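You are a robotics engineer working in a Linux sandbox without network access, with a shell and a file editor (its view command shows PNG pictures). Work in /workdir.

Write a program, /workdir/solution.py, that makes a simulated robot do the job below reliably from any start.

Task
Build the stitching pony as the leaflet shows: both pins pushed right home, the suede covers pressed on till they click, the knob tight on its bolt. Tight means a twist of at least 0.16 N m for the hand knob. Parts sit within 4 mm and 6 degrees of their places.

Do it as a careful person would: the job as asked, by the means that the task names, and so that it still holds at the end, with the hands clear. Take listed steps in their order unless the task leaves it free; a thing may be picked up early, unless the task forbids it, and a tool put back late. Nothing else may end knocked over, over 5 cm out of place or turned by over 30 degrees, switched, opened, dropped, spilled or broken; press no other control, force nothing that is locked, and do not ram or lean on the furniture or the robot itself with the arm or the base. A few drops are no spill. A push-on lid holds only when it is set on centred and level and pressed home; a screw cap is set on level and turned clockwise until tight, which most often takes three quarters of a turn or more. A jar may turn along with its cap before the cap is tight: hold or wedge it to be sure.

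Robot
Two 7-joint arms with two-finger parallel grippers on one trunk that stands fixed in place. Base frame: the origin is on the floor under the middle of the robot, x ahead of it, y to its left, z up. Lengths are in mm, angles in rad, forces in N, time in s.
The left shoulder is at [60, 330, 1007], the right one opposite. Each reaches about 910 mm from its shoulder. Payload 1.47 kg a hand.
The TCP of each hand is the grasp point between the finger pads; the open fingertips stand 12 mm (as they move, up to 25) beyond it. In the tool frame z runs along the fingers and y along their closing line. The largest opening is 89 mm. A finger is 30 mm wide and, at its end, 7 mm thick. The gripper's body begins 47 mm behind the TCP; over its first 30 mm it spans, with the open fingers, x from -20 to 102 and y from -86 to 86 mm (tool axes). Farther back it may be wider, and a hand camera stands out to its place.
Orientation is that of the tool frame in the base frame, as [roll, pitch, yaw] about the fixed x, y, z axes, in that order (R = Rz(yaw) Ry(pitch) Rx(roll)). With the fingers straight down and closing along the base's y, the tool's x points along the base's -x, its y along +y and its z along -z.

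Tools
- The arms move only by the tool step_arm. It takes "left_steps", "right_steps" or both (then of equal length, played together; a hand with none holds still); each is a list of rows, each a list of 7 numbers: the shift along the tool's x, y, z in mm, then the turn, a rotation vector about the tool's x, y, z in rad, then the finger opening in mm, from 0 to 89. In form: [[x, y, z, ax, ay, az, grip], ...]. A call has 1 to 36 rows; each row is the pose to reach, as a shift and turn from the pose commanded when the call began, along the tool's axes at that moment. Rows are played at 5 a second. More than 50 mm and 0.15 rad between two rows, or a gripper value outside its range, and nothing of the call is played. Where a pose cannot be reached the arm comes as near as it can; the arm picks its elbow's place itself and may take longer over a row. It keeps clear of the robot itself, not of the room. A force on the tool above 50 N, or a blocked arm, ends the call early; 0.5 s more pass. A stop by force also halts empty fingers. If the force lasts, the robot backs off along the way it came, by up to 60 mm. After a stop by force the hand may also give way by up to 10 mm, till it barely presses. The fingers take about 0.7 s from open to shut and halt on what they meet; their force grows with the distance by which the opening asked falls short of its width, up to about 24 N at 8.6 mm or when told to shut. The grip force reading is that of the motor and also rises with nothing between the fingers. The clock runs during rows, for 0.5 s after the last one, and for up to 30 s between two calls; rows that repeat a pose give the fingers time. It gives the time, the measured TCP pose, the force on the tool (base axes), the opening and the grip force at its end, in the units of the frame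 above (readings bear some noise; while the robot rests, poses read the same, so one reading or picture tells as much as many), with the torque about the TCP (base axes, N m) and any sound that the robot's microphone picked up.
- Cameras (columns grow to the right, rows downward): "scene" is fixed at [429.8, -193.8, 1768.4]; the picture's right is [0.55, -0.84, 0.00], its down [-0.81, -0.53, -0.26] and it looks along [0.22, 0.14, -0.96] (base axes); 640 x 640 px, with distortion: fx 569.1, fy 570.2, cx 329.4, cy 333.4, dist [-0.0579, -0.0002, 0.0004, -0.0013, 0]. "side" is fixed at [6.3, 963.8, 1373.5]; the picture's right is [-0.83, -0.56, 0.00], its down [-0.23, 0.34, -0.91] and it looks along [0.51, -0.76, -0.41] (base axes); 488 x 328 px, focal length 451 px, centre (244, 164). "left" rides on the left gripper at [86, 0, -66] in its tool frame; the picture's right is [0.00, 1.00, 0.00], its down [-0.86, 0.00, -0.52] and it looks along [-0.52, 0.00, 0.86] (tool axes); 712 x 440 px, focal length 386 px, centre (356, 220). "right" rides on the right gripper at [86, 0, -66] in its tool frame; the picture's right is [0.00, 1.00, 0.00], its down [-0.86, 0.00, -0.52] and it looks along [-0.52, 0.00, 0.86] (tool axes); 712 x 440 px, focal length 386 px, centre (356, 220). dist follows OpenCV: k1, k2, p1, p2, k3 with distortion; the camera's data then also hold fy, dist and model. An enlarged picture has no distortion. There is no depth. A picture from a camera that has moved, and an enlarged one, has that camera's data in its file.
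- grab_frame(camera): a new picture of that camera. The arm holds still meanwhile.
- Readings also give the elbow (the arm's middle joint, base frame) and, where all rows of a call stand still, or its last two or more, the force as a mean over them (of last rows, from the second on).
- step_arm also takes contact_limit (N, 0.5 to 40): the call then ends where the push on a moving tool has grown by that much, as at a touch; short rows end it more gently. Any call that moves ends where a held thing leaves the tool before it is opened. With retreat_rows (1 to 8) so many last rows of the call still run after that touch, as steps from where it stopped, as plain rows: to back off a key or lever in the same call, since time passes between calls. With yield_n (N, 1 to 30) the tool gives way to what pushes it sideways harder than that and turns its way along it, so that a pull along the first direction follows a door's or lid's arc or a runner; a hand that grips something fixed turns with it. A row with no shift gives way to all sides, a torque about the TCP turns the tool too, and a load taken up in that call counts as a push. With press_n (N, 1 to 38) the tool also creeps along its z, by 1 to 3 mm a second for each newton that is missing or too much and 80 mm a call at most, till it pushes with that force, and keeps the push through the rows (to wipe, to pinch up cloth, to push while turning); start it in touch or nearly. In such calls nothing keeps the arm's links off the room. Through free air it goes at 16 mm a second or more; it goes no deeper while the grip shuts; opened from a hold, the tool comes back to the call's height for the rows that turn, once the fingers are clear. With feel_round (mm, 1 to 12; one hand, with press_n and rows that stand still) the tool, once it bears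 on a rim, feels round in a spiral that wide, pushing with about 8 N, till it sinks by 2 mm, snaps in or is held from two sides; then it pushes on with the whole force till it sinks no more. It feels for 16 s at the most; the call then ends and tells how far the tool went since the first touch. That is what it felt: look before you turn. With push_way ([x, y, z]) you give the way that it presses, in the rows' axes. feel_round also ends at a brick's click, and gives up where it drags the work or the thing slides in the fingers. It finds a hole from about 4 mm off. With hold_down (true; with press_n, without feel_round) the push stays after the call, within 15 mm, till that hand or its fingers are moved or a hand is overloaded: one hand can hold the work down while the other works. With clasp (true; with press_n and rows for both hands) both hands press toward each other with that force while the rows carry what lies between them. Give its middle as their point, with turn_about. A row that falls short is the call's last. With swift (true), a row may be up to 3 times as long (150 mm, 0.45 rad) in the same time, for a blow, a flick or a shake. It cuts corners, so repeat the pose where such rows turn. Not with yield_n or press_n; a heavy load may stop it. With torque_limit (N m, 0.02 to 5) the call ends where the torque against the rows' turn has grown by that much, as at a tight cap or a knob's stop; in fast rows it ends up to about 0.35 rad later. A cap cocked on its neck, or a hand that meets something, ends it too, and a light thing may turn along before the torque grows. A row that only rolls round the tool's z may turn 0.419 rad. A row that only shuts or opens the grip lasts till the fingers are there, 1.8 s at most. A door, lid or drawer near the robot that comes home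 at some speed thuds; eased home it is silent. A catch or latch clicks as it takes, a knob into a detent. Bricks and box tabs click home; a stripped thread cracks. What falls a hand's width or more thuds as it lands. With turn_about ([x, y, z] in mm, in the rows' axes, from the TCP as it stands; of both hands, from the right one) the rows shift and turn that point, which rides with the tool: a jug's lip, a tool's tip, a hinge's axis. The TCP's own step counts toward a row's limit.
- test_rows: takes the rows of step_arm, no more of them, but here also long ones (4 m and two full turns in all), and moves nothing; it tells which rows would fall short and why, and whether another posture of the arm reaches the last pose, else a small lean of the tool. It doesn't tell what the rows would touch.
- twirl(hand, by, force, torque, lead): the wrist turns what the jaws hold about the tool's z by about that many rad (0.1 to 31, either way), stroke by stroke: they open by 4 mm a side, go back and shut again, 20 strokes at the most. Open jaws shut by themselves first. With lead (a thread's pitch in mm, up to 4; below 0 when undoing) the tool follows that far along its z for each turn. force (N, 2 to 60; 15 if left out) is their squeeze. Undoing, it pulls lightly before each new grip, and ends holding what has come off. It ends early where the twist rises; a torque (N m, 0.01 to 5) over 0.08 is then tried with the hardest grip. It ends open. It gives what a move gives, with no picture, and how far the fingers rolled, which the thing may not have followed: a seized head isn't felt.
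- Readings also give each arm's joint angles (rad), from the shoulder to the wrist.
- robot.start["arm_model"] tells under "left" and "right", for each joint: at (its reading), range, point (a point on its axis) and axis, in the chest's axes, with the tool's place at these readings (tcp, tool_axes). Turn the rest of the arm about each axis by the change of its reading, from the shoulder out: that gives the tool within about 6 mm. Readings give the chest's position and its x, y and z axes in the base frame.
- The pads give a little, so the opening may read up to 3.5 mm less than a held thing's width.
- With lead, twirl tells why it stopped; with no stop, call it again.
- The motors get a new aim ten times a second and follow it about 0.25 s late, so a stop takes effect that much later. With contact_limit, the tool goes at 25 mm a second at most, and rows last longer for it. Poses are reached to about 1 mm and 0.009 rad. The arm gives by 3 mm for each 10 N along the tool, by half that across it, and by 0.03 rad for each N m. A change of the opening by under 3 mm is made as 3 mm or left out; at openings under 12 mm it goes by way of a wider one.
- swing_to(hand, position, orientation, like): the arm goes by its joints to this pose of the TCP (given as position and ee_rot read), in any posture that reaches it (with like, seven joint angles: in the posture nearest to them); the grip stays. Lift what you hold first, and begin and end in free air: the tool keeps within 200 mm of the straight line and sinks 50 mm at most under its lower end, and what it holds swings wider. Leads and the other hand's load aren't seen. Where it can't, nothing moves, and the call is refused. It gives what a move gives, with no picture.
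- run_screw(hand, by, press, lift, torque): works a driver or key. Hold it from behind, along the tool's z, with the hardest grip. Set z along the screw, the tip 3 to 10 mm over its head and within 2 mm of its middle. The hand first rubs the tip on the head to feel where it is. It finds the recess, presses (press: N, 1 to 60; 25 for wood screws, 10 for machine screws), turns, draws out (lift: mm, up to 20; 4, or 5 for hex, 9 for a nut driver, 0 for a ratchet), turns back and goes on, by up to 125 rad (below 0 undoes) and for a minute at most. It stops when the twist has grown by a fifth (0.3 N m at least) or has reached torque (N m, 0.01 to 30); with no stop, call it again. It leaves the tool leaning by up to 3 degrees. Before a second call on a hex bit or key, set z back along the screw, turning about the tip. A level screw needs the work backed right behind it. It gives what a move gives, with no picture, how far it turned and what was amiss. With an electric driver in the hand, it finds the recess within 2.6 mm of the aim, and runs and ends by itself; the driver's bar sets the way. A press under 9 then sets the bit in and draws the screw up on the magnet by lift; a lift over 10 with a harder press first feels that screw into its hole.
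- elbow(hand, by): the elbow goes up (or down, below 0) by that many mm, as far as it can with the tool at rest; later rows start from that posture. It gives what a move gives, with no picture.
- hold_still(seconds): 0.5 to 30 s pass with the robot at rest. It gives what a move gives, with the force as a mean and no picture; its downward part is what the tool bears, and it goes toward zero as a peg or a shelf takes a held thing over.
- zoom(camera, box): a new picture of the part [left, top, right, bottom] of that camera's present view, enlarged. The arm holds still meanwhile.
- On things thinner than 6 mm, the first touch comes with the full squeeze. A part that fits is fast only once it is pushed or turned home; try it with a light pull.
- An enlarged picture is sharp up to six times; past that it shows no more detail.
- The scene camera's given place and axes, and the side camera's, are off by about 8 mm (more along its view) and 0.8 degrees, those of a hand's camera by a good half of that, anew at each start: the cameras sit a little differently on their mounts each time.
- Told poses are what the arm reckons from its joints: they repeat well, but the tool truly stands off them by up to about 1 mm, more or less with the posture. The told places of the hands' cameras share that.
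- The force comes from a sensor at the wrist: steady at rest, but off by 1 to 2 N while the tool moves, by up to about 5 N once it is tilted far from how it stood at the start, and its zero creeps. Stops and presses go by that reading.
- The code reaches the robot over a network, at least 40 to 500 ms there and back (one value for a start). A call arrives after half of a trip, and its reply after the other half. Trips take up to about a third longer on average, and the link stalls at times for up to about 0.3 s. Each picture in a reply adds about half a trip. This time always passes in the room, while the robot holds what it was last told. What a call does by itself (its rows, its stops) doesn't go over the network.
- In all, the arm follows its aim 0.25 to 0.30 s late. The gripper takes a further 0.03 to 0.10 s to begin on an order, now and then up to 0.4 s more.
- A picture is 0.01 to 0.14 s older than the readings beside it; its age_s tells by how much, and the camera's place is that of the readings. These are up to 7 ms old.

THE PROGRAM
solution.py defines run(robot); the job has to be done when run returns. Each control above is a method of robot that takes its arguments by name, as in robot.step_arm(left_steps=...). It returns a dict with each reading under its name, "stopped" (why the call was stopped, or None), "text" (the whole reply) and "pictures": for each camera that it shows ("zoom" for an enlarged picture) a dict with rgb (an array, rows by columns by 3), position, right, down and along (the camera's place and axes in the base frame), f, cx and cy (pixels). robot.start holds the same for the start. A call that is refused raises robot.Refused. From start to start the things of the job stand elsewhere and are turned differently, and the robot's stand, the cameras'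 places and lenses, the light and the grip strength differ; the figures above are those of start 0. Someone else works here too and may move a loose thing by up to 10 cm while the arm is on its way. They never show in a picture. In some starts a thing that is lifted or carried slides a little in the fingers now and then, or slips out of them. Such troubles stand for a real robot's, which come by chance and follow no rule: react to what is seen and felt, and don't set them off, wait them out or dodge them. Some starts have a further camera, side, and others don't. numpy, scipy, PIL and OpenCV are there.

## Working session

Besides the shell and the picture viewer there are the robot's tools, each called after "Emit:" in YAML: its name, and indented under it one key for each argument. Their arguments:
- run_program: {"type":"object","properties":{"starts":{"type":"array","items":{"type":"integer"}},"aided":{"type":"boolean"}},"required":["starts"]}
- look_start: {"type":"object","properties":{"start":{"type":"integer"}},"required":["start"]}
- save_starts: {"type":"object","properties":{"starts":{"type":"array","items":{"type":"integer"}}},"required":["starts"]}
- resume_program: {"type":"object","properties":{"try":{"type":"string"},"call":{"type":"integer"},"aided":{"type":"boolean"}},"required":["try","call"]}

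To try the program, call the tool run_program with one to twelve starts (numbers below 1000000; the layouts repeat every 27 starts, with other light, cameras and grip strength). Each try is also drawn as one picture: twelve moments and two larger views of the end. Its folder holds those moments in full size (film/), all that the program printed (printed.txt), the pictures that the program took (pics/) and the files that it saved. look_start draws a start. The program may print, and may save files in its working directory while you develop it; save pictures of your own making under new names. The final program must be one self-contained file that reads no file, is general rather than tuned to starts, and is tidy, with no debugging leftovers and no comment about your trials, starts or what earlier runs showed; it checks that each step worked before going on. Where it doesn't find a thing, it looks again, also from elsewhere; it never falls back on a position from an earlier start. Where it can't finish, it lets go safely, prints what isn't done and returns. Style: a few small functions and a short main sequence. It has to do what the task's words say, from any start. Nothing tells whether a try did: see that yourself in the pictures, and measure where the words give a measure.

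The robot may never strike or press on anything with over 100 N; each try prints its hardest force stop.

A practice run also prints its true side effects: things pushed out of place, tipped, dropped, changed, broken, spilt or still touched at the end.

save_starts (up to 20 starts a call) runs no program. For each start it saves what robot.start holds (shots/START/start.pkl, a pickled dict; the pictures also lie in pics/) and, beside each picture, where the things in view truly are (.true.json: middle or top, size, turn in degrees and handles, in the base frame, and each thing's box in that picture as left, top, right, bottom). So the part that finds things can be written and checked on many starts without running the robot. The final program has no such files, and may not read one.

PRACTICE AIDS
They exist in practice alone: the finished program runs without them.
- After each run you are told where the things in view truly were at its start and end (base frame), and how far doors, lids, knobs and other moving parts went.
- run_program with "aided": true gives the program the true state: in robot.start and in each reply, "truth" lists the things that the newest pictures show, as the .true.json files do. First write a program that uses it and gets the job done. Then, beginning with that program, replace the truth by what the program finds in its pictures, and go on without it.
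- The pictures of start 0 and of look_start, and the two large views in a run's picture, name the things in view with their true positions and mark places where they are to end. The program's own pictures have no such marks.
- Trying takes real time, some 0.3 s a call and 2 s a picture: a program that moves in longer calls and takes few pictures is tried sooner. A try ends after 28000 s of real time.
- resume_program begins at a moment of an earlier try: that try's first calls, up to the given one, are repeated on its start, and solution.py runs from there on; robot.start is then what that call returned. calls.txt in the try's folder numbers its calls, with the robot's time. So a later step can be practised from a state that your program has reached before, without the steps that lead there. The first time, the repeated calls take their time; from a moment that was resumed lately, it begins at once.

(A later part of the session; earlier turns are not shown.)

```bash
cd /workdir; cat src/i_seats.py src/j_hands.py
```

```text
# ---------------------------------------------------------------- where the parts go

# On the base: the place, the way in, how deep that is, the part that receives it and the one to hold against the push.
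FITS = {
    "spacer": (shift(0, 0, 18), -Z, 40, "base", None),
    "jaw": (shift(-23.3, 0, 26), -Z, 48, "base", None),
    "pin": (frame(X, Y, (-43.6, 12, 43)), X, 74, "base", "base"),
    "cover": (shift(-9.3, 0, 196.5), -Z, 20, "jaw", None),
    "bolt": (frame(X, Y, (-31.3, 0, 125)), X, 84.2, "jaw", "base"),
    "washer": (frame(X, Y, (34.1, 0, 125)), -X, 21.6, "bolt", "bolt"),
    "knob": (frame(X, Y, (46.5, 0, 125)), -X, 6.4, "bolt", "bolt"),
    "wax": (shift(100, 0, 6), -Z, 12, "base", None),
    "post": (shift(-100, 0, 6), -Z, 12, "base", None),
    "reel": (shift(-100, 0, 18), -Z, 58, "post", None)}
SPARE = {"washer": 3.3}  # how far the fingers may keep a part from its place
STANDOFF = 14
STROKE = rad(120)

# Where the boards hold parts: the board, the place on it and how deep that is.
HOLDERS = {
    "jaw": [("jaw board", shift(x, 85, 9) @ S, 28) for x in (-70, 20) for S in spins(2)],
    "pin": [("jaw board", frame(X, Z, (-75, -25, 25)), 6), ("parts board", frame(-X, Z, (69.7, -95, 25)), 6)],
    "bolt": [("jaw board", frame(X, Z, (-46, -95.3, 25)), 6)],
    "washer": [("parts board", frame(X, Z, (-75.5, -15, 23)), 7)]}

# Which of its own directions may point up when a part is set down for a new grasp, if not just z.
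STANDS = {"spacer": (Z, -Z, X, Y), "cover": (Z, -Z, X), "pin": (X, Z), "bolt": (X, Z), "knob": (Z, -Z), "post": (Z, X)}


class Seat:
    """A place for a part, on a carrier or else on the table. The host is the part that receives it."""

    def __init__(self, cell, kind, place, carrier=None, way=-Z, depth=0, host=None, steady=None, price=0):
        self.kind, self.place, self.carrier, self.way, self.depth = kind, place, carrier, way, depth
        self.host, self.steady, self.price = host or carrier, steady, price
        self.spare = SPARE.get(kind, 0) if host else 0
        self.arms = cell.arms if not steady else [cell.left if self.axis[1] < 0 else cell.right]

    @property
    def axis(self):
        return self.carrier.T[:3, :3] @ self.way if self.carrier else self.way

    @property
    def T(self):
        T = self.carrier.T @ self.place if self.carrier else self.place
        if self.host is self.carrier:
            return T
        off = apply(self.host.T @ inv(self.carrier.T @ self.host.place), self.mouth(T)) - self.mouth(T)
        return shift(off - (off @ self.axis) * self.axis) @ T

    def mouth(self, T):
        """Where the part first meets its host on the way to this pose."""
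        return T[:3, 3] + self.axis * ((SHAPES[self.kind].corners @ T[:3, :3].T @ self.axis).max() - self.depth)

    def short(self, thing):
        """How far the part stands out of the seat; infinite if it isn't in line with it."""
        short = (apply(self.T, thing.shape.middle) - thing.middle) @ self.axis
        stray = thing.shape.distance(apply(inv(self.T) @ shift(short * self.axis) @ thing.T, thing.shape.corners)).max()
        return short if stray < 6 and short > -14 else np.inf

    def station(self, arm, thing, choice=None, T=None):
        T = shift(-self.spare * self.axis) @ (self.T if T is None else T)
        station = Station(arm, thing, T, -(self.depth + STANDOFF) * self.axis, choice)
        if self.kind == "knob" and self.steady:
            off_axis = norm(np.cross(station.tools[..., :3, 3] - self.T[:3, 3], self.axis), axis=-1)
            station.prices[(off_axis > 1) | (station.tools[..., :3, 2] @ self.axis < 0.999)] = np.inf
            station.stroke = STROKE
        return station


def open_seats(cell, kind):
    """The places on the pony where a part of this kind is still missing."""
    place, way, depth, host, steady = FITS[kind]
    seats = []
    for S in spins(PARTS.count(kind)):
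        if not any(np.allclose(thing.place, S @ place) for thing in cell.built(kind)):
            hosts = sorted(cell.built(host), key=lambda thing: norm((thing.place - S @ place)[:3, 3]))
            seats.append(Seat(cell, kind, S @ place, cell.base, apply(S, way), depth, hosts[0], steady and cell.built(steady)[0]))
    return seats


def base_price(cell, T):
    """How ill a pose suits the base: it is best between the boards and across the robot, with the post's end to the left."""
    (front, middle), (post,), (x, y, z) = table_front(cell), cell.loose("post"), T[:3, 3]
    room = gap(apply(T, cell.base.shape.spread(6)), cell.known(cell.base), 20, False).min()
    askew = norm(rotvec(T @ turn(np.pi / 2 * Z))) + abs(z - TABLE) / 10
    return (abs(x - max(front + 75, 530)) / 25 + abs(y - middle) / 30 + 8 * askew + max(70 - abs(x - post.middle[0]), 0) / 20
            + (20 / room if room > 3 else 50))


def base_seats(cell):
    front, middle = table_front(cell)
    poses = [shift(max(front + 75, 530) + x, middle + y, TABLE) @ turn((yaw - np.pi / 2) * Z)
             for x, y, yaw in itertools.product(range(-20, 200, 10), range(-30, 31, 10), (0, -0.15, 0.15))]
    return sorted([Seat(cell, "base", T, price=base_price(cell, T)) for T in poses], key=lambda seat: seat.price)[:3]


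def standing(shape, up):
    """The pose in which the shape rests at the origin on the side opposite to up."""
    planes, weight = ConvexHull(shape.corners).equations, shape.skin.mean(0)
    down = planes[(planes[:, :3] @ up / -(planes[:, :3] @ weight + planes[:, 3])).argmin(), :3]
    T = inv(frame(-down, X + Y + Z, shape.middle))
    return shift(0, 0, -lowest(shape, T[None])[0]) @ T


def free_spots(cell, thing):
    """Points on the table or on a board, in different regions, each with the radius of the free room round it."""
    front, middle = table_front(cell)
    origin, free = np.array([front, middle - 500]), np.pad(np.ones((240, 498), np.uint8), 1)
    for other in cell.known(thing):
        for k, hull in enumerate(other.shape.hulls):
            outline = cv2.convexHull(((apply(other.T, hull.points)[:, :2] - origin)[:, ::-1] / 2).astype(np.int32))
            cv2.drawContours(free, [outline], 0, 0, 1 if other.kind in BOARDS and k == 0 else cv2.FILLED)
    room = 2 * cv2.distanceTransform(free, cv2.DIST_L2, 5).ravel()
    points = origin + 2 * np.indices(free.shape).reshape(2, -1).T
    anchors = [(540, middle + y) for y in (-330, -180, 180, 330)] + [(660, middle + y) for y in (-130, 0, 130)]
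    for k in {(np.minimum(room, 65) - norm(points - anchor, axis=1) / 4).argmax() for anchor in anchors}:
        on_board = gap(np.r_[points[k], TABLE + 4], boards(cell), table=False) < 0
        yield np.r_[points[k], TABLE + 9 * on_board], room[k]


def stages(cell, thing):
    """Seats where a part can wait for a new grasp."""
    if thing is cell.base:
        return base_seats(cell)
    seats, spots = [], list(free_spots(cell, thing))
    for up in STANDS.get(thing.kind, (Z,)):
        T = standing(thing.shape, up)
        radius = norm(apply(T, thing.shape.corners)[:, :2], axis=1).max()
        tippy = apply(T, thing.shape.corners)[:, 2].max() / radius / 2
        seats += [Seat(cell, thing.kind, shift(spot) @ S @ T, price=tippy + 60 / room)
                  for spot, room in spots if room > radius + 6 for S in spins(12)]
    for kind, place, depth in HOLDERS.get(thing.kind, ()):
        seat = Seat(cell, thing.kind, place, cell.loose(kind)[0], depth=depth)
        if seat.short(thing) > 5 and gap(apply(seat.T, thing.shape.skin), cell.known(thing, seat.carrier), table=False).min() > 4:
            seats.append(seat)
    return seats


def plan_via_stage(cell, thing, starts, ends):
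    """A plan that sets the part down so that a second grasp can serve one of the end stations, or at least is likelier to."""
    def outlook(seat):
        there, on = (min([(offers[seat][s.arm] + s.prices.min(0)).min() for s in stations], default=0) for stations in (starts, ends))
        return seat.price + there + min(on, 12 + sum(min(offer.min(), 5) for offer in offers[seat].values()))

    seats, fallback = stages(cell, thing), None
    offers = {seat: {arm: seat.station(arm, thing).prices.min(0) + grasps(thing.kind)[2] for arm in cell.arms} for seat in seats}
    for seat in seats:
        seat.price += cell.random.random()
    for _ in range(min(len(seats), 16)):
        seats.remove(seat := min(seats, key=outlook))
        stations = {arm: seat.station(arm, thing) for arm in cell.arms}
        if plan := cheapest([(start, stations[start.arm]) for start in starts]):
            if not ends or cheapest([(stations[end.arm], end) for end in ends]):
                return plan, seat
            fallback = fallback or (plan, seat)
        for other in seats:
            other.price += norm(apply(other.T, thing.shape.middle) - apply(seat.T, thing.shape.middle)) < 30
    return fallback


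def way_out(thing, seats):
    """The shift that frees a part: back along its way in if it is part way into a seat, else upward."""
    for seat in seats:
        if seat.short(thing) < seat.depth:
            return -(seat.depth + STANDOFF - seat.short(thing)) * seat.axis
    return 60 * Z


def plan_move(cell, thing, seats):
    """A plan that takes the part to the first of the seats that one grasp can serve, else to a stage, and that seat."""
    starts = {arm: Station(arm, thing, thing.T, way_out(thing, seats)) for arm in cell.arms}
    ends = [[seat.station(arm, thing) for arm in seat.arms] for seat in seats]
    for seat, stations in zip(seats, ends):
        if plan := cheapest([(starts[end.arm], end) for end in stations]):
            return plan, seat
    return plan_via_stage(cell, thing, list(starts.values()), ends and ends[0])


def burden(cell, thing):
    """A loose part that lies on this one, if there is any."""
    rising = carry([shift(0, 0, z) @ thing.T for z in (6, 12, 20, 30)], thing.shape.skin)
    for other in cell.loose(*RESTS):
        if other is not thing and other.sure and gap(rising, [other], table=False).min() < min(gap(apply(thing.T, thing.shape.skin), [other], table=False).min() - 1, -2):
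            return other


def neighbour(cell, thing):
    """A loose part that stands close to this one, if there is any."""
    near = [other for other in cell.loose(*RESTS) if other is not thing and other.sure
            and gap(apply(thing.T, thing.shape.skin), [other], 40, False).min() < 35]
    return near[cell.random.integers(len(near))] if near else None


def next_part(cell, kind):
    """The loose part of this kind to take next, and the open seats in the order that leaves its twin the nearer one."""
    def rank(thing):
        entered = any(seat.short(thing) < seat.depth for seat in seats)
        return not entered, not thing.sure, bool(burden(cell, thing)), thing.T[2, 2] > 0.995, -thing.T[2, 0]

    seats = open_seats(cell, kind)
    thing, *twins = sorted(cell.loose(kind), key=rank)
    sign, point = (-1, twins[0].middle) if twins and twins[0].sure else (1, thing.middle)
    return thing, sorted(seats, key=lambda seat: sign * norm(seat.T[:3, 3] - point))


# ---------------------------------------------------------------- taking, measuring and letting go

NUDGED = trust((0.004, 0.004, 0.03), (2, 2, 1))
DRIFT = trust(0.003, 1.5)
FINE = (4, 2.5, 1.5, 1.2)


def recheck(cell, thing, views, weight, poses=()):
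    """Correct a thing's pose by the views, and make sure that it is still there, or clearly at one of the other poses."""
    copy, others = cell.looks_of(thing)
    copy = best_fit([copy, *map(copy.at, poses)], views, weight, FINE, others, lead=12).thing
    lenses = {view.lens: DRIFT for view in views if view.lens.kind == "own lens" and thing.kind in ("base", *BOARDS)}
    fit({copy: weight, **lenses}, views, (6, *FINE) if lenses else FINE[1:], others)
    if (confirmed(copy, views, others) - 0.42).sum() < -5:
        thing.sure = thing.place is not None
        raise Trouble(f"the {thing.kind} isn't where it was")
    cell.move(thing, copy.T)


def see_load(arm, views, seat):
    """Measure how the load sits between the fingers: about as it did, unless its own camera and all views together clearly show that it has slid."""
    thing, pads, others = arm.load, (fingertip(arm.span) - 8) * Z, arm.cell.known(arm.load)
    slips = [np.eye(4)] + [turn(s * angle * Y, pads) for s in SIDES for angle in (0.15, 0.35)]
    slips += [shift(6 * s * way) for s in SIDES for way in (X, Z)]
    slips += [shift(by * unit(arm.T[2, :3] * (-1, 0, -1))) for by in range(12, 45, 7) if thing.kind == "jaw"]
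    skew = 0.003 if thing.kind in ("spacer", "jaw", "cover") else 0.03
    weight = trust((skew, 0.12, skew), (3, 0.5, 3), arm.T, apply(arm.T, pads) - thing.middle)
    kept = best_fit([thing.at(thing.T)], views, 20 * weight, FINE, others)
    slid = best_fit([thing.at(arm.T @ slip @ arm.hold) for slip in slips], views, weight, FINE, others, thing)
    possible = seat.short(slid.thing) < np.inf or gap(apply(slid.thing.T, thing.shape.skin), others).min() > -3
    own = [(confirmed(match.thing, views[:1], others) - 0.45).sum() for match in (kept, slid)]
    clear = min(slid.evidence - kept.evidence, own[1] - own[0]) > (8 if len(views) > 1 else 30)
    thing.T = (slid if possible and clear else kept).thing.T
    arm.carry(thing)


def see_seat(arm, seat):
    """Measure the seat's carrier and host in new pictures, and give these."""
    cell, views, mouth = arm.cell, [arm.picture()], seat.mouth(seat.T)
    if seat.carrier:
        views += [] if arm.other.parked else [arm.other.picture()]
        if in_sight(mouth[None], cell.scene.eye, arm.body()[:2] + arm.other.body()[:2], 5)[0]:
            views.append(cell.picture(mouth, 120))
        for view in views[1:]:
            view.lens = Thing("own lens", view.lens.T, view.lens.shape)
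        recheck(cell, seat.carrier, views, NUDGED, [shift(by * seat.axis) @ seat.carrier.T for by in (6, 12) if seat.steady])
    if seat.host is not seat.carrier:
        host, play = seat.host, 2 if seat.host.kind == "bolt" else 1
        host.T = seat.carrier.T @ host.place
        slides = [host.T @ shift(-by * Z) for by in (2, 5, 8, 12) if host.kind == "bolt" and arm.other.span is None]
        recheck(cell, host, views, trust(0.015 * play, 0.5 * play, lever=host.T[:3, 3] - host.middle), slides)
    return views


def see_rest(cell, thing, seat, views):
    """Measure how far a part stands out of its seat. It can only be in line with it, and no deeper than home unless it is a screw."""
    home, deepest = seat.T @ frame(Z, (inv(seat.T) @ thing.T)[:3, 0]), -10 * (thing.kind == "knob")
    home = min(home @ SYMMETRIES[thing.kind], key=lambda T: norm(rotvec(inv(T) @ thing.T)))
    short = max((apply(home, thing.shape.middle) - thing.middle) @ seat.axis, deepest)
    thing.T, *poses = [shift(-by * seat.axis) @ home for by in (short, *np.arange(deepest, seat.depth, 4))]
    recheck(cell, thing, views, trust(0.02, 1), poses)


def see_sunk(cell, thing, seats):
    """If a part reaches into its hole or over its peg, measure it from the side. Gives whether it is seen there."""
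    overlap = -gap(apply(thing.T, thing.shape.skin), cell.built("base", *RESTS), table=False).min()
    for seat in seats:
        if overlap > 1 and norm(np.cross(apply(seat.T, thing.shape.middle) - thing.middle, seat.axis)) < 9:
            thing.sure = True
            with contextlib.suppress(Trouble):
                see_rest(cell, thing, seat, looks(nearer_arm(cell, thing), thing.middle, 180, ((-1, -0.2, 0.4), (-1, 0.3, 0.9))))
            return thing.sure


def watch(arm, seat):
    """Bring the idle hand's camera to where it sees the seat's mouth from the side that the working hand's camera can't tell."""
    mouth, side = seat.mouth(seat.T), arm.T[:3, 1] if seat.axis[2] < -0.5 else np.cross(Z, seat.axis)
    side = unit(side * (1, 1, 0)) * np.sign(side @ (arm.other.chain.shoulder - mouth))
    with contextlib.suppress(Trouble):
        arm.other.look(mouth - 12 * seat.axis, 190, side + 0.45 * Z + 0.5 * unit(arm.T[:3, 2] * (1, 1, 0)) * (not seat.steady))


def grip(plan, thing):
    """Shut the hand on a thing as planned, after a last look at it."""
    arm, grasp = plan.arm, inv(thing.T) @ plan.start
    arm.open(opening(plan.width))
    arm.go(*plan.source.path(plan.start), but=[thing])
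    recheck(arm.cell, thing, [arm.picture()], trust(0.02, 1))
    tool = thing.T @ grasp
    arm.line(tool @ shift(0, 0, -30), 20) or arm.line(tool, 4, contact_limit=7)
    if norm((arm.T - tool)[:3, 3]) < 3:
        arm.open(0)
        if abs(arm.width - plan.width) < 3.5:
            arm.span = arm.width
            return grasp
    arm.open(opening(plan.width))
    arm.line(tool @ shift(0, 0, -HOVER), 15)
    raise Trouble(f"the {arm.name} hand got no good hold on the {thing.kind}")


def pick(plan, thing):
    arm = plan.arm
    arm.other.park()
    grasp = grip(plan, thing)
    thing.T = arm.T @ inv(grasp)
    arm.carry(thing)
    if stopped := arm.line(shift(plan.source.way) @ arm.aim, 8):
        raise Trouble(f"the {thing.kind} doesn't come free: {stopped}")


def steady(arm, thing):
    """Hold a part of the pony, with the fingers side by side so that they don't lift it. The bolt is held right home."""
    station = Station(arm, thing, thing.T, 0 * Z)
    station.prices += 3 * np.abs(station.tools[..., 2, 1])
    if not (plan := cheapest([(station, station)])):
        raise Trouble(f"the {arm.name} hand can't get at the {thing.kind}")
    grip(plan, thing)
    arm.reserve(arm.T)
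    if thing.kind == "bolt":
        home = arm.cell.base.T @ thing.place
        arm.line(shift((0.5 - (inv(home) @ thing.T)[2, 3]) * home[:3, 2]) @ arm.aim, 2)


def let_go(arm):
    width, arm.span = arm.span, None
    arm.carry(None)
    arm.open(opening(width))
    arm.line(arm.aim @ shift(0, 0, -HOVER), 12)
    arm.reserve()
```

```bash
cd /workdir; cat src/k_fitting.py src/z_main.py
```

```text
# ---------------------------------------------------------------- fitting parts

PROBES = np.vstack([0 * Z, ring(1.3, 0, 5)[[0, 2, 4, 1, 3]], ring(2.5, 0, 7)[[3, 0, 4, 1, 5, 2, 6]]])
TWISTS = rad([0, 4, -4, 0, 8, -8, 12, -12, 17, -17, 22, -22, 0])
ENOUGH = {"pin": 20, "cover": 10, "bolt": 9}  # how far a part that has gone in may still stand out, if not 5 mm
FIRM = 35
PITCH, TIGHT = 1.5, 0.28


def push(arm, tool, axis, force, pace=1.6):
    """Go along the axis through the tool pose until the push has grown by the force. A hand that gives way to it is sent back."""
    anchor = arm.other.aim
    if arm.line(shift((4 + 0.3 * force) * axis) @ tool, pace, contact_limit=force) and arm.other.span is not None:
        arm.other.line(anchor, 2)


def wiggle(arm, tool, axis):
    """Circle outward and back round the tool pose, so that a close fit that bears on its rim finds the hole."""
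    shares = np.linspace(-1, 1, 72)
    spiral = 2.5 * (1 - np.abs(shares))[:, None] * np.c_[np.cos(28 * shares), np.sin(28 * shares), 0 * shares]
    arm.line(tool, 2)
    arm.play([shift(point) @ tool for point in apply(frame(axis, X), spiral)])


def click(arm, thing, tool, axis, reach):
    """Push on past the tool pose, bit by bit, until the part clicks or the push is firm. Gives whether it came to that."""
    for depth in range(6, reach, 3):
        if arm.line(shift(depth * axis) @ tool, 1.5) or thing.fast or -arm.read("force") @ axis > FIRM:
            return True


def screw(arm, angle, pace, lead=PITCH, **options):
    """Roll the tool by the angle, following the thread. Gives how far it turned, and whether that was stopped."""
    start, angles = arm.aim, np.linspace(0, angle, int(abs(angle) / pace) + 2)[1:]
    stopped = arm.play([start @ turn(a * Z) @ shift(0, 0, lead * a / 2 / np.pi) for a in angles], **options)
    return rotvec(inv(start) @ arm.aim)[2], bool(stopped)


def start_thread(arm, idle):
    """Turn the knob under a light push. Gives whether a light pull then shows that the thread has taken it."""
    turned, _ = screw(arm, STROKE, 0.2, press_n=5)
    arm.line(arm.aim @ shift(0, 0, -13), 1.5)
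    arm.load.fast = (arm.read("force") - idle) @ arm.T[:3, 2] > 3
    if arm.load.fast:
        arm.line(arm.aim @ shift(0, 0, 8), 2)
    else:
        screw(arm, -turned, 0.3)
    return arm.load.fast


def insert(arm, seat, aim):
    """Push the load into its seat; where it bears on a rim, measure again and try a little to the side."""
    thing, short, twists = arm.load, seat.depth, iter(TWISTS)
    enough, force = (ENOUGH.get(thing.kind, 5), 10 if thing.kind == "cover" else 6) if seat.host else (5, 6)
    for probe in PROBES[:2 if not seat.host else 6 if thing.kind == "cover" else None]:
        see_load(arm, see_seat(arm, seat), seat)
        deep = short < seat.depth - 20
        twist = turn(next(twists) * seat.axis, seat.T[:3, 3]) if thing.kind == "bolt" and deep else np.eye(4)
        tool = shift(apply(frame(seat.axis, X), probe) / (1 + deep)) @ twist @ aim()
        leeway = enough - 3 if seat.host and thing.kind in ("pin", "bolt") else seat.spare
        if gap(apply(shift(-leeway * seat.axis) @ tool, hand_points(arm.width, 4)), arm.obstacles()).min() < -2:
            raise Trouble(f"the {thing.kind} sits askew in the hand")
        arm.line(shift(-(short + 4) * seat.axis) @ tool, 6)
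        idle = arm.read("force")
        if deep and seat.steady:
            wiggle(arm, shift((2 - short) * seat.axis) @ tool, seat.axis)
        push(arm, tool, seat.axis, force)
        if seat.short(thing) < enough:
            see_load(arm, see_seat(arm, seat), seat)
        if seat.short(thing) < enough and not (seat.steady and thing.kind == "knob" and not start_thread(arm, idle)):
            return
        short = min((apply(seat.T, thing.shape.middle) - thing.middle) @ seat.axis, seat.depth + 1)
        arm.line(shift(-4 * seat.axis) @ arm.aim, 3)
    raise Trouble(f"the {thing.kind} doesn't go in")


def put(plan, seat):
    """Carry the load to its seat and fit it there, while the other hand holds against a sideways push."""
    arm, thing = plan.arm, plan.arm.load
    spin = min(SYMMETRIES[thing.kind], key=lambda S: norm(rotvec(inv(seat.T @ S) @ plan.end @ arm.hold)))

    def aim():
        return seat.T @ spin @ inv(arm.hold)

    arm.go(*plan.target.path(aim())[::-1])
    arm.reserve(*plan.target.path(aim()))
    if seat.host:
        watch(arm, seat)
    if seat.steady:
        see_load(arm, see_seat(arm, seat), seat)
        steady(arm.other, seat.steady)
    try:
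        insert(arm, seat, aim)
        if seat.host and thing.kind == "cover":
            click(arm, thing, aim(), seat.axis, 22)
    except Trouble:
        if arm.load:
            arm.line(plan.target.path(aim())[-1], 5)
        raise
    withdraw(arm, thing, seat)


def withdraw(arm, thing, seat):
    """Take both hands off, and look where the part has come to rest."""
    for hand in (arm, arm.other):
        if hand.span is not None:
            let_go(hand)
    if seat.carrier:
        see_rest(arm.cell, thing, seat, see_seat(arm, seat))


def pokes(thing, seat):
    """The poses of the shut hand, in the part's frame, at which the fingertips bear on the middle of the part's back."""
    axis, tools = seat.T[:3, :3].T @ seat.axis, []
    back = thing.shape.middle + axis * ((thing.shape.corners - thing.shape.middle) @ axis).min()
    for way, spin in itertools.product(np.vstack([Z, ring(0.35, 1, 8), ring(0.7, 1, 8)]), spins(12)):
        T = frame(axis, X + Y) @ frame(way, X) @ spin
        tips = apply(T, fingers(0).corners)
        tools.append(shift(back - tips[tips @ axis > (tips @ axis).max() - 0.4].mean(0)) @ T)
    return np.array(tools), np.zeros(len(tools)), 6 * (1 - np.array(tools)[:, :3, 2] @ axis)


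def press(cell, thing, seat):
    """Push a part right home with the fingertips."""
    stations = [seat.station(arm, thing, pokes(thing, seat)) for arm in seat.arms]
    if not (plan := cheapest([(station, station) for station in stations])):
        raise Trouble(f"no hand can press on the {thing.kind}")
    arm, hover, poke, short = plan.arm, plan.start @ shift(0, 0, -HOVER), inv(seat.T) @ plan.start, seat.short(thing)
    arm.other.park()
    arm.open(0)
    arm.go(hover, plan.start)
    arm.reserve(hover, plan.start)
    if seat.steady:
        steady(arm.other, seat.steady)
    see_seat(arm, seat)
    tool = seat.T @ poke
    before = shift(-(STANDOFF + max(short, 0)) * seat.axis) @ tool
    arm.line(before, 15)
    push(arm, tool, seat.axis, 10, 1)
    firm = thing.kind == "cover" and click(arm, thing, tool, seat.axis, 34)
    thing.T = shift((arm.T - tool)[:3, 3]) @ seat.T
    arm.line(before, 5)
    arm.line(hover, 15)
    arm.reserve()
    withdraw(arm, thing, seat)
    thing.fast = thing.fast or bool(firm) and seat.short(thing) < 3.5


def twist_tight(arm):
    """Turn the held knob stroke by stroke, slowly once it is snug, until the wrist feels the twist."""
    snug, idle = False, arm.read("moment")
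    for _ in range(30):
        turned = 0
        while turned < STROKE - 0.03:
            angle, stopped = screw(arm, 0.08, 0.045) if snug else screw(arm, STROKE - turned, 0.3, torque_limit=0.15)
            turned, snug, twist = turned + angle, snug or stopped, (idle - arm.read("moment")) @ arm.T[:3, 2]
            if twist > TIGHT:
                return
        arm.open(opening(arm.span))
        screw(arm, -turned, 0.4, 0)
        snug, idle = twist > 0.1, arm.read("moment")
        arm.open(0)
        if abs(arm.width - arm.span) > 5:
            raise Trouble("the hand lost its hold on the knob")
    raise Trouble("the knob doesn't get tight")


def tighten(cell, knob, seat):
    """Screw the knob tight while the other hand holds the bolt's head."""
    (arm,), spin = seat.arms, inv(seat.T) @ knob.T
    knob.T = seat.T @ frame(Z, spin[:3, 0], spin[2, 3] * Z)
    steady(arm.other, seat.steady)
    station = seat.station(arm, knob, T=knob.T)
    if not (plan := cheapest([(station, station)])):
        raise Trouble("no hand can get at the knob")
    grasp = grip(plan, knob)
    try:
        twist_tight(arm)
    finally:
        knob.T = arm.T @ inv(grasp)
    withdraw(arm, knob, seat)


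# ---------------------------------------------------------------- the job

ORDER = ("spacer", "jaw", "jaw", "pin", "pin", "cover", "cover", "bolt", "washer", "knob", "wax", "post", "reel")


def set_down(arm):
    """Put the load on a free spot, or failing that right below."""
    thing, choice = arm.load, (inv(arm.hold)[None], np.array([arm.span]), np.zeros(1))
    seats = {seat.station(arm, thing, choice): seat for seat in stages(arm.cell, thing)}
    for station, seat in seats.items():
        station.prices += seat.price / 2
    with contextlib.suppress(Trouble):
        if seats and (plan := cheapest([(station, station) for station in seats])):
            put(plan, seats[plan.target])
    if arm.load:
        if "reach" in (arm.line(shift(0, 0, TABLE - arm.T[2, 3]) @ arm.aim, 4, contact_limit=5) or ""):
            raise Trouble(f"there is no place to put the {thing.kind} down")
        let_go(arm)


def clear_hands(cell):
    """Let go of everything safely and park the arms."""
    for arm in sorted(cell.arms, key=lambda arm: bool(arm.load)):
        arm.reserve()
        if arm.span is not None and (not arm.load or arm.load.fast):
            let_go(arm)
        elif not arm.parked:
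            arm.back_off()
        if arm.load:
            set_down(arm)
        with contextlib.suppress(Trouble):
            arm.park()
    for arm in cell.arms:
        arm.park()


def fetch(cell, thing, seats):
    """Move a part to one of the seats; failing that, to a stage for a new grasp, or else make room round it. Gives the seat."""
    other = burden(cell, thing)
    found = not other and plan_move(cell, thing, seats)
    if not found and (other := other or neighbour(cell, thing)):
        locate(cell, thing := other)
        found = plan_move(cell, thing, [])
    if not found:
        raise Trouble(f"no hand can get at the {thing.kind}")
    pick(found[0], thing)
    put(*found)
    return found[1]


def lay_base(cell):
    """Turn the base so that each hand can work on one of its ends. Gives whether it lies so."""
    locate(cell, cell.base)
    seats = base_seats(cell)
    if base_price(cell, cell.base.T) < seats[0].price + 1.5:
        cell.base.place = np.eye(4)
        return True
    fetch(cell, cell.base, seats)


def is_home(thing, seat):
    if thing.kind == "knob":
        return seat.short(thing) < -5
    return thing.fast if thing.kind == "cover" else seat.short(thing) < (7 if thing.kind in ("bolt", "washer") else 3.5)


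def install(cell, kind):
    """Work on the next loose part of this kind. Gives whether it is built."""
    thing, seats = next_part(cell, kind)
    cell.snapping = thing if kind == "cover" else None
    if not see_sunk(cell, thing, seats):
        locate(cell, thing)
        see_sunk(cell, thing, seats)
    seat = min(seats, key=lambda seat: seat.short(thing))
    if not thing.fast and (kind == "knob" or not is_home(thing, seat) and seat.short(thing) > ENOUGH.get(kind, 0)):
        if (seat := fetch(cell, thing, seats)) not in seats:
            return False
    if kind == "knob":
        tighten(cell, thing, seat)
    elif kind in ENOUGH and not thing.fast and (kind == "cover" or seat.short(thing) > 1.5) and seat.short(thing) < ENOUGH[kind] + 3:
        press(cell, thing, seat)
    if not is_home(thing, seat):
        raise Trouble(f"the {kind} isn't home")
    if kind != "knob":
        thing.T = cell.base.T @ seat.place
    cell.add(thing, seat.place)
    return True


def build(cell, kind):
    """Work toward one more part of this kind, on a base that lies well. Gives whether it is built."""
    return (cell.built("base") or lay_base(cell)) and install(cell, kind)


def persist(cell, step, *arguments):
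    """Repeat a step until it tells that it is done, and start afresh after each trouble."""
    troubled = False
    for _ in range(14):
        try:
            if troubled:
                clear_hands(cell)
                if cell.built(*RESTS):
                    locate(cell, cell.base)
                elif cell.built("base"):
                    cell.base.place = None
            troubled = False
            if step(cell, *arguments):
                return
        except Trouble as trouble:
            print(f"Starting this step afresh: {trouble}")
            troubled = True
    raise Trouble("it failed too often")


def run(robot):
    cell = Cell(robot)
    try:
        persist(cell, survey)
        for kind in ORDER:
            persist(cell, build, kind)
        print("The pony is built.")
    except Trouble as trouble:
        print(f"Stopped, as {trouble}. Not done:", ", ".join(ORDER[len(cell.built(*RESTS)):]))
    with contextlib.suppress(Trouble):
        clear_hands(cell)
```

```bash
cd /workdir; cat src/e_kinematics.py src/f_arms.py
```

```text
# ---------------------------------------------------------------- the arms' kinematics

UPPER, FORE, WRIST = np.array([52.5, 0, 293]), np.array([-77.5, 0, 342.5]), np.array([-76, 0, 246.8])
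FLANGE = np.diag([-1.0, -1.0, 1.0])
CAMERA = frame([-0.5173, 0, 0.8558], Y, [86, 0, -66])


def about_z(angle):
    c, s, o = np.cos(angle), np.sin(angle), np.zeros_like(angle)
    return np.stack([c, -s, o, s, c, o, o, o, o + 1], -1).reshape(np.shape(angle) + (3, 3))


def about_y(angle):
    c, s, o = np.cos(angle), np.sin(angle), np.zeros_like(angle)
    return np.stack([c, o, s, o, o + 1, o, -s, o, c], -1).reshape(np.shape(angle) + (3, 3))


class Chain:
    RADII = np.array([62, 62, 65, 65, 55, 52, 48, 48, 48, 48, 48, 48, 50, 48, 46, 44], float)

    def __init__(self, model, chest):
        self.shoulder = np.add(model["point"][0], chest)
        self.low, self.high = np.array(model["range"]).T
        self.signs = np.where(np.arange(7) % 2, 1, np.sign(model["axis"][0][2]))
        joints = self.inverse(frame(-Z, X, self.shoulder + (220, np.sign(self.shoulder[1]) * 115, 70)))
        self.rest = joints[self.awkwardness(joints, self.forward(joints)[1]).argmin()]

    def forward(self, joints):
        """The tool's poses, and the centres of the balls that cover the links."""
        q = np.moveaxis(joints * self.signs, -1, 0)
        upper = about_z(q[0]) @ about_y(q[1]) @ about_z(q[2])
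        fore = upper @ about_y(q[3])
        hand = fore @ about_z(q[4]) @ about_y(q[5])
        elbow = self.shoulder + upper @ UPPER
        wrist = elbow + fore @ FORE
        tools = np.tile(np.eye(4), q[0].shape + (1, 1))
        tools[..., :3, :3], tools[..., :3, 3] = hand @ about_z(q[6]) @ FLANGE, wrist + hand @ WRIST
        balls = [self.shoulder + upper @ (0, 0, z) for z in (90, 190)]
        balls += [elbow + upper @ (0, 30 * s, 0) for s in SIDES] + [elbow + fore @ (-77.5, 0, z) for z in (70, 150)]
        balls += [wrist + hand @ (0, y * s, 0) - fore @ (0, 0, z) for s in SIDES for y, z in ((25, 130), (45, 65), (45, 0))]
        balls += [wrist + hand @ p for p in ((0, 0, 0), (-40, 0, 10), (-76, 0, 0), (-76, 0, 45))]
        return tools, np.stack(balls, -2)

    def inverse(self, T):
        """All postures that give the tool this pose, on a grid over the last joint."""
        q7 = np.linspace(-2.9, 2.9, 160)
        hand = T[:3, :3] @ FLANGE @ about_z(-q7)
        wrist = T[:3, 3] - self.shoulder - hand @ WRIST
        cos = ((wrist**2).sum(1) - UPPER @ UPPER - FORE @ FORE) / (2 * norm(UPPER) * norm(FORE))
        q4 = np.arccos(unit(UPPER) @ unit(FORE)) + np.arccos(np.clip(cos, -1, 1))
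        x, y, z = np.einsum("nij,ni->jn", hand, wrist)
        rise = (about_y(-q4) @ UPPER + FORE)[:, 2] / np.hypot(x, z)
        found = []
        for s, t in itertools.product(SIDES, SIDES):
            q6 = s * np.arccos(np.clip(rise, -1, 1)) - np.arctan2(x, z)
            q5 = np.pi - np.arctan2(y, np.cos(q6) * x + np.sin(q6) * z)
            R = hand @ about_y(-q6) @ about_z(-q5) @ about_y(-q4)
            q1, q3 = np.arctan2(t * R[:, 1, 2], t * R[:, 0, 2]), np.arctan2(t * R[:, 2, 1], -t * R[:, 2, 0])
            q = np.c_[q1, t * np.arccos(np.clip(R[:, 2, 2], -1, 1)), q3, q4, q5, q6, q7]
            found.append(q[(np.abs(cos) < 1) & (np.abs(rise) < 1)])
        joints = (np.vstack(found) * self.signs + np.pi) % (2 * np.pi) - np.pi
        return joints[self.allows(joints)]

    def allows(self, joints):
        within = ((joints > self.low + 0.12) & (joints < self.high - 0.12)).all(1)
        return within & (np.abs(joints[:, 0]) < 2) & (joints[:, 3] > 0.55) & (np.abs(joints[:, 5] - 0.5) < 1.8)

    def strain(self, tools):
        """A quick price for tool poses near the end of the reach or pointing upward; infinite beyond it."""
        z = tools[..., :3, 2]
        axis = tools[..., :3, 3] - WRIST[2] * z - self.shoulder
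        along = (axis * z).sum(-1)
        span = np.hypot(along, norm(axis - along[..., None] * z, axis=-1) + WRIST[0])
        price = np.maximum(span - 610, 0) / 20 + np.maximum(z[..., 2] + 0.3, 0) * 2 + np.maximum(-z[..., 0], 0)
        return np.where((span < 644) & (z[..., 2] < 0.3), price, np.inf)

    def awkwardness(self, joints, balls):
        limits = np.maximum(0.55 - np.minimum(joints - self.low, self.high - joints), 0).sum(-1)
        wrist = np.maximum(np.abs(joints[..., 5] - 0.6) - 1.3, 0)
        low_elbow = np.maximum(self.shoulder[2] + 90 - balls[..., 2:4, 2].mean(-1), 0)
        twist = (joints[..., ::2] ** 2 * (0.1, 0.2, 0.04, 0.04)).sum(-1)
        return 3 * limits + 2 * wrist + 3 * np.maximum(0.85 - joints[..., 3], 0) + low_elbow / 120 + twist


# ---------------------------------------------------------------- the arms

class Trouble(Exception):
    """A step didn't work."""


class Refusal(Trouble):
    """The robot wouldn't carry out a call."""


class Cell:
    """The robot's last readings and what is known of the things on the table."""

    def __init__(self, robot):
        self.robot, self.state, self.things, self.snapping = robot, dict(robot.start), [], None
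        self.front = 0
        self.left, self.right = self.arms = Arm(self, "left"), Arm(self, "right")
        self.left.other, self.right.other = self.right, self.left
        self.scene, self.random = View(robot.start["pictures"]["scene"], lens()), np.random.default_rng(0)

    def call(self, control, **arguments):
        try:
            reply = getattr(self.robot, control)(**arguments)
        except self.robot.Refused as refusal:
            raise Refusal(f"{control} was refused: {refusal}") from None
        self.state.update(reply)
        if self.snapping and "heard: snap" in reply["text"]:
            self.snapping.fast = True
        return reply

    def known(self, *but):
        return [thing for thing in self.things if thing.sure and thing not in but]

    def loose(self, *kinds):
        return [thing for thing in self.things if thing.kind in kinds and thing.place is None]

    def built(self, *kinds):
        return [thing for thing in self.things if thing.kind in kinds and thing.place is not None]

    def riders(self, thing):
        return self.built(*RESTS) if thing.kind == "base" else []

    def looks_of(self, thing):
        """A copy of the thing to look for, in one piece with what is built on it, and the other things that may hide it."""
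        riders = self.riders(thing)
        return Thing(thing.kind, thing.T, self.pony if riders else None), self.known(thing, *riders)

    def add(self, part, place):
        """Note that a part is built."""
        part.place = place
        parts = [(inv(self.base.T) @ thing.T, thing.shape) for thing in self.built("base", *RESTS)]
        self.pony = Shape([apply(T, hull.points) for T, shape in parts for hull in shape.hulls],
                          [(apply(T, loop), T[:3, :3] @ normal) for T, shape in parts for loop, normal in shape.marks])

    def move(self, thing, T):
        """Note a thing's new pose; what is built on it goes with it."""
        for rider in self.riders(thing):
            rider.T = T @ inv(thing.T) @ rider.T
        thing.T = T

    def picture(self, middle, radius):
        """What the fixed camera sees round a point."""
        pixel, depth = self.scene.project(middle)
        half = radius * self.scene.f / depth
        corners = np.clip([pixel - half, pixel + half], 0, self.scene.levels[0].shape[1::-1])
        picture = self.call("zoom", camera="scene", box=corners.astype(int).ravel().tolist())["pictures"]["zoom"]
        return View(picture, self.scene.lens, self.left.body() + self.right.body())


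class Arm:
    def __init__(self, cell, name):
        self.cell, self.name, self.lens = cell, name, lens()
        self.chain = Chain(cell.state["arm_model"][name], cell.state["chest position"])
        self.grip, self.load, self.hold, self.span, self.claim = 89.0, None, None, None, []
        self.T = self.aim = self.reading()
        self.mount = inv(self.T) @ View(cell.state["pictures"][name], self.lens).told

    def read(self, key):
        return np.array(self.cell.state[f"{self.name}_{key}"])

    def reading(self):
        return pose(Rotation.from_euler("xyz", self.read("ee_rot")).as_matrix(), self.read("position"))

    @property
    def joints(self):
        return self.read("joint angles")

    @property
    def width(self):
        return int(np.clip(self.read("width").round(), 0, 89))

    def body(self):
        balls = Balls(self.chain.forward(self.joints)[1], Chain.RADII)
        return [Thing("arm", np.eye(4), balls), Thing("palm", self.T, palm(self.width)), Thing("fingers", self.T, fingers(self.width))]

    def reserve(self, *poses):
        """Keep the other arm out of the room that this one needs to go to these poses."""
        self.claim = [part.at(shift(T[:3, 3] - self.T[:3, 3]) @ part.T) for T in poses for part in self.body()]

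    def obstacles(self, *but):
        return self.cell.known(self.load, *but) + self.other.body() + self.other.claim

    def carry(self, thing):
        self.load, self.hold = thing, thing and inv(self.T) @ thing.T

    def settle(self, T):
        """Note where the tool is, and with it the load, unless that has slipped out."""
        self.T = T
        if self.load:
            self.load.T = T @ self.hold
            if self.width < max(self.span - 6, self.span / 2):
                lost, self.load, self.span = self.load, None, None
                lost.sure = False
                raise Trouble(f"the {lost.kind} slipped out of the {self.name} hand")

    def step(self, poses, **options):
        """Play the poses in one call. Gives the reason if that ended early."""
        start, end = self.aim, poses[-1]
        rows = [[*D[:3, 3].tolist(), *rotvec(D).tolist(), self.grip] for D in inv(start) @ poses]
        reply = self.cell.call("step_arm", **{self.name + "_steps": rows}, **options)
        T, way, stopped = self.reading(), end[:3, 3] - start[:3, 3], reply["stopped"]
        if stopped and "row's line" in stopped:
            self.aim = blend(start, end, (T[:3, 3] - start[:3, 3]) @ way / (way @ way + 1e-9))
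        elif stopped or "press_n" in options or norm(T[:3, 3] - end[:3, 3]) > 6 or norm(rotvec(inv(T) @ end)) > 0.05:
            self.aim, stopped = T, stopped or "out of reach" in reply["text"] and "a pose was out of reach"
        elif end is not start:
            self.aim = blend(end, T, 0.3)
        if reply["stopped"]:
            self.other.aim = self.other.reading()
        self.settle(T)
        return stopped

    def play(self, poses, **options):
        for chunk in np.array_split(poses, (len(poses) + 35) // 36):
            if stopped := self.step(chunk, **options):
                return stopped

    def line(self, T, pace=35, **options):
        """Move straight to the pose, by so many mm a row, but only as far as the wrist stays clear."""
        D = inv(self.aim) @ T
        count = int(max(norm(D[:3, 3]) / pace, norm(rotvec(D)) / 0.12)) + 1
        poses = np.array([blend(self.aim, T, k / count) for k in range(count + 1)])
        wrist = carry(poses @ inv(self.aim), self.chain.forward(self.joints)[1][6:])
        room = (gap(wrist, self.cell.known(self.load), 70) - Chain.RADII[6:]).min(1)
        free = poses[np.minimum.accumulate(room) >= min(room[0] - 0.5, 1)][1:]
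        stopped = self.play(free, **options) if len(free) else None
        return stopped or ("the wrist has no room" if len(free) < count else None)

    def open(self, width):
        if width != self.grip:
            self.grip = float(width)
            self.step([self.aim])

    def posture(self, poses, obstacles):
        """The price and joint angles of the best posture at the first pose from which the other poses can follow."""
        prices, later = np.zeros(1), None
        for T in poses[::-1]:
            joints = self.chain.inverse(T)[::2]
            if not len(joints):
                return np.inf, None
            balls = self.chain.forward(joints)[1]
            room = (gap(balls, obstacles, 110) - Chain.RADII).min(1)
            own = self.chain.awkwardness(joints, balls) + np.where(room > 4, np.maximum(40 - room, 0) / 15, np.inf)
            prices = own / len(poses) + (0 if later is None else (prices + 2 * cdist(joints, later, "chebyshev") ** 2).min(1))
            later = joints
        best = (prices + 0.08 * np.abs(later - self.joints).sum(1)).argmin()
        return prices[best], later[best]

    def room(self, tools, obstacles):
        """The least gap between the hand or its load and the obstacles, at each of these poses."""
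        points = hand_points(self.width, 14)
        if self.load:
            points = np.r_[points, apply(self.hold, self.load.shape.spread(10))]
        return gap(carry(tools, points), obstacles).min(1)

    def clearance(self, joints, obstacles):
        """Per posture: the room to the obstacles and to the other hand, and how far a load is over the table and below a safe height."""
        tools, balls = self.chain.forward(joints)
        room = np.minimum(self.room(tools, obstacles), (gap(balls, obstacles, 100) - Chain.RADII).min(1))
        berth = gap(carry(tools, hand_points(self.width, 24)), self.other.body()[1:], 80, False).min(1)
        return np.c_[room, berth, tools[:, 0, 3] - self.cell.front, TABLE + 280 - tools[:, 2, 3]]

    def route(self, goal):
        """Postures that lead to the goal with room to spare all the way."""
        start, obstacles, random = self.joints, self.obstacles(), self.cell.random
        ends = self.clearance(np.array([start, goal]), obstacles)

        @functools.cache
        def free(a, b, wish):
            joints = np.linspace(nodes[a], nodes[b], int(np.abs(nodes[b] - nodes[a]).max() / 0.04) + 4)
            away = np.array([np.abs(joints - end).max(1) for end in (start, goal)])[..., None]
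            needed = np.minimum((ends[:, None] - 2 + 1.3 * wish[0] * away).min(0)[:, :len(wish)], wish)
            return all((self.clearance(joints[k::4], obstacles)[:, :len(wish)] >= needed[k::4]).all() for k in (2, 0, 1, 3))

        nodes, blocked = [start, goal, self.chain.rest], collections.defaultdict(list)
        for end, lift in itertools.product((start, goal, (start + goal) / 2), ((0, 0, 50), (0, 0, 120), (0, 0, 200), (-90, 0, 220))):
            found = self.chain.inverse(shift(lift) @ self.chain.forward(end)[0])
            nodes += list(found[np.argsort(norm(found - end, axis=1))[:1]])
        wishes = [(22, 55, 0, 0)] * 2 + [(22, 55, 0)] * 2 if self.load else []
        for wish, spread in zip(wishes + [(22, 55)] * 3 + [(12,)] * 3, itertools.cycle((0.2, 0.35, 0.6, 0.8))):
            lengths = cdist(nodes, nodes) + 0.3
            for _ in range(60):
                for a, b in blocked[wish]:
                    lengths[a, b] = lengths[b, a] = np.inf
                route, before = [0], dijkstra(lengths, indices=1, return_predecessors=True)[1]
                while before[route[-1]] >= 0:
                    route.append(before[route[-1]])
                if route[-1] != 1:
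                    break
                bad = next((edge for edge in zip(route, route[1:]) if not free(*edge, wish)), None)
                if not bad:
                    return [nodes[k] for k in route]
                blocked[wish].append(bad)
            more = start + random.random((60, 1)) * (goal - start) + random.normal(0, spread, (60, 7))
            more = more[self.chain.allows(more)]
            nodes += list(more[(self.clearance(more, obstacles)[:, :len(wish)] >= np.add(wish, 7)).all(1)][:12]) if len(more) else []
        raise Trouble(f"the {self.name} arm finds no free way")

    def trace(self, goal):
        """The tool's poses, a row apart, on the way of the joints to a posture."""
        tools = self.chain.forward(np.linspace(self.joints, goal, 200))[0]
        turns = np.arccos(np.clip((np.einsum("nij,nij->n", tools[1:, :3, :3], tools[:-1, :3, :3]) - 1) / 2, -1, 1))
        lengths = np.maximum(norm(np.diff(tools[:, :3, 3], axis=0), axis=1) / 44, turns / 0.125)
        lengths = np.cumsum(np.maximum(lengths, np.abs(goal - self.joints).max() / 199 / 0.18))
        return tools[np.searchsorted(lengths, np.linspace(0, lengths[-1], int(lengths[-1]) + 2))]

    def legs(self, route):
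        """Postures along the route, so close that the tool goes nearly straight between them and the robot seeks no way of its own."""
        for a, b in zip(route, route[1:]):
            points = self.chain.forward(np.linspace(a, b, 9))[0][:, :3, 3]
            bow = points - np.linspace(points[0], points[-1], 9)
            yield from np.linspace(a, b, int(np.sqrt(max(norm(bow, axis=1).max() / 70, -bow[:, 2].min() / 20))) + 2)[1:]

    def swing(self, goal):
        """Travel to a posture by the joints; where that is refused, lead the tool along the same way."""
        for joints in self.legs(self.route(goal)):
            T = self.chain.forward(joints)[0]
            try:
                stopped = self.cell.call("swing_to", hand=self.name, position=T[:3, 3].tolist(), like=joints.tolist(),
                                         orientation=Rotation.from_matrix(T[:3, :3]).as_euler("xyz").tolist())["stopped"]
                self.aim = self.reading()
                self.settle(self.aim)
            except Refusal:
                stopped = self.play(self.trace(joints))
            if stopped:
                raise Trouble(f"the {self.name} arm was stopped: {stopped}")

    def go(self, *poses, but=()):
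        """Travel to the first pose, in a posture that also suits the others."""
        price, joints = self.posture(poses, self.obstacles(*but))
        if price == np.inf:
            raise Trouble(f"a pose is beyond the {self.name} arm")
        self.swing(joints)

    @property
    def parked(self):
        return norm(self.T[:3, 3] - self.chain.forward(self.chain.rest)[0][:3, 3]) < 30

    def park(self):
        if not self.parked:
            self.swing(self.chain.rest)

    def back_off(self):
        """Move a little way up or back, to where there is the most room."""
        ways = unit([Z, Z - 0.9 * self.T[:3, 2], -self.T[:3, 2]])
        way = max(ways, key=lambda way: self.room([shift(k * way) @ self.T for k in (4, 8, 15, 25, 50)], self.obstacles()).sum())
        self.line(shift(50 * way) @ self.aim, 5, contact_limit=15)

    def picture(self):
        view = View(self.cell.call("grab_frame", camera=self.name)["pictures"][self.name], self.lens)
        self.settle(view.told @ inv(self.mount))
        view.blockers = self.body()[2:] + self.other.body()
        return view

    def look(self, target, distance, direction=Z):
        """Bring the camera to where it sees the target from about this distance and direction."""
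        obstacles, options = self.obstacles(), []
        screens = [t for t in obstacles if t not in self.other.claim and gap(target, [t], table=False) > 5]
        sides = np.vstack([Z] + [ring(np.sin(a), np.cos(a), 16) for a in rad([15, 30, 45, 60, 75])])
        eyes = np.vstack([target + k * distance * sides for k in (1, 1.25, 1.6)])
        prices = 3 * norm(unit(eyes - target) - unit(direction), axis=1) + 2 * norm(eyes - target, axis=1) / distance
        prices += [5 * (not in_sight(target[None], eye, screens, 4)[0]) for eye in eyes]
        rolls = spins(12) @ turn(-0.15 * X) @ inv(CAMERA)
        tools = (np.array([frame(target - eye, X, eye) for eye in eyes])[:, None] @ rolls).reshape(-1, 4, 4)
        prices = np.repeat(prices, len(rolls)) + self.chain.strain(tools) + np.maximum(-tools[:, 2, 0], 0)
        prices += 0.15 * (3 - np.einsum("nij,ij->n", tools[:, :3, :3], self.T[:3, :3]))
        prices[gap(carry(tools, hand_points(self.width, 24)), obstacles).min(1) < 28] = np.inf
        for k in np.argsort(prices)[:300]:
            if len(options) < 14 and prices[k] < np.inf:
                price, joints = self.posture([tools[k]], obstacles)
                if price < np.inf:
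                    options.append((price + prices[k] + 0.3 * norm(joints - self.joints), joints))
        if not options:
            raise Trouble(f"the {self.name} camera finds no view")
        self.swing(min(options, key=lambda option: option[0])[1])
        return self.picture()
```

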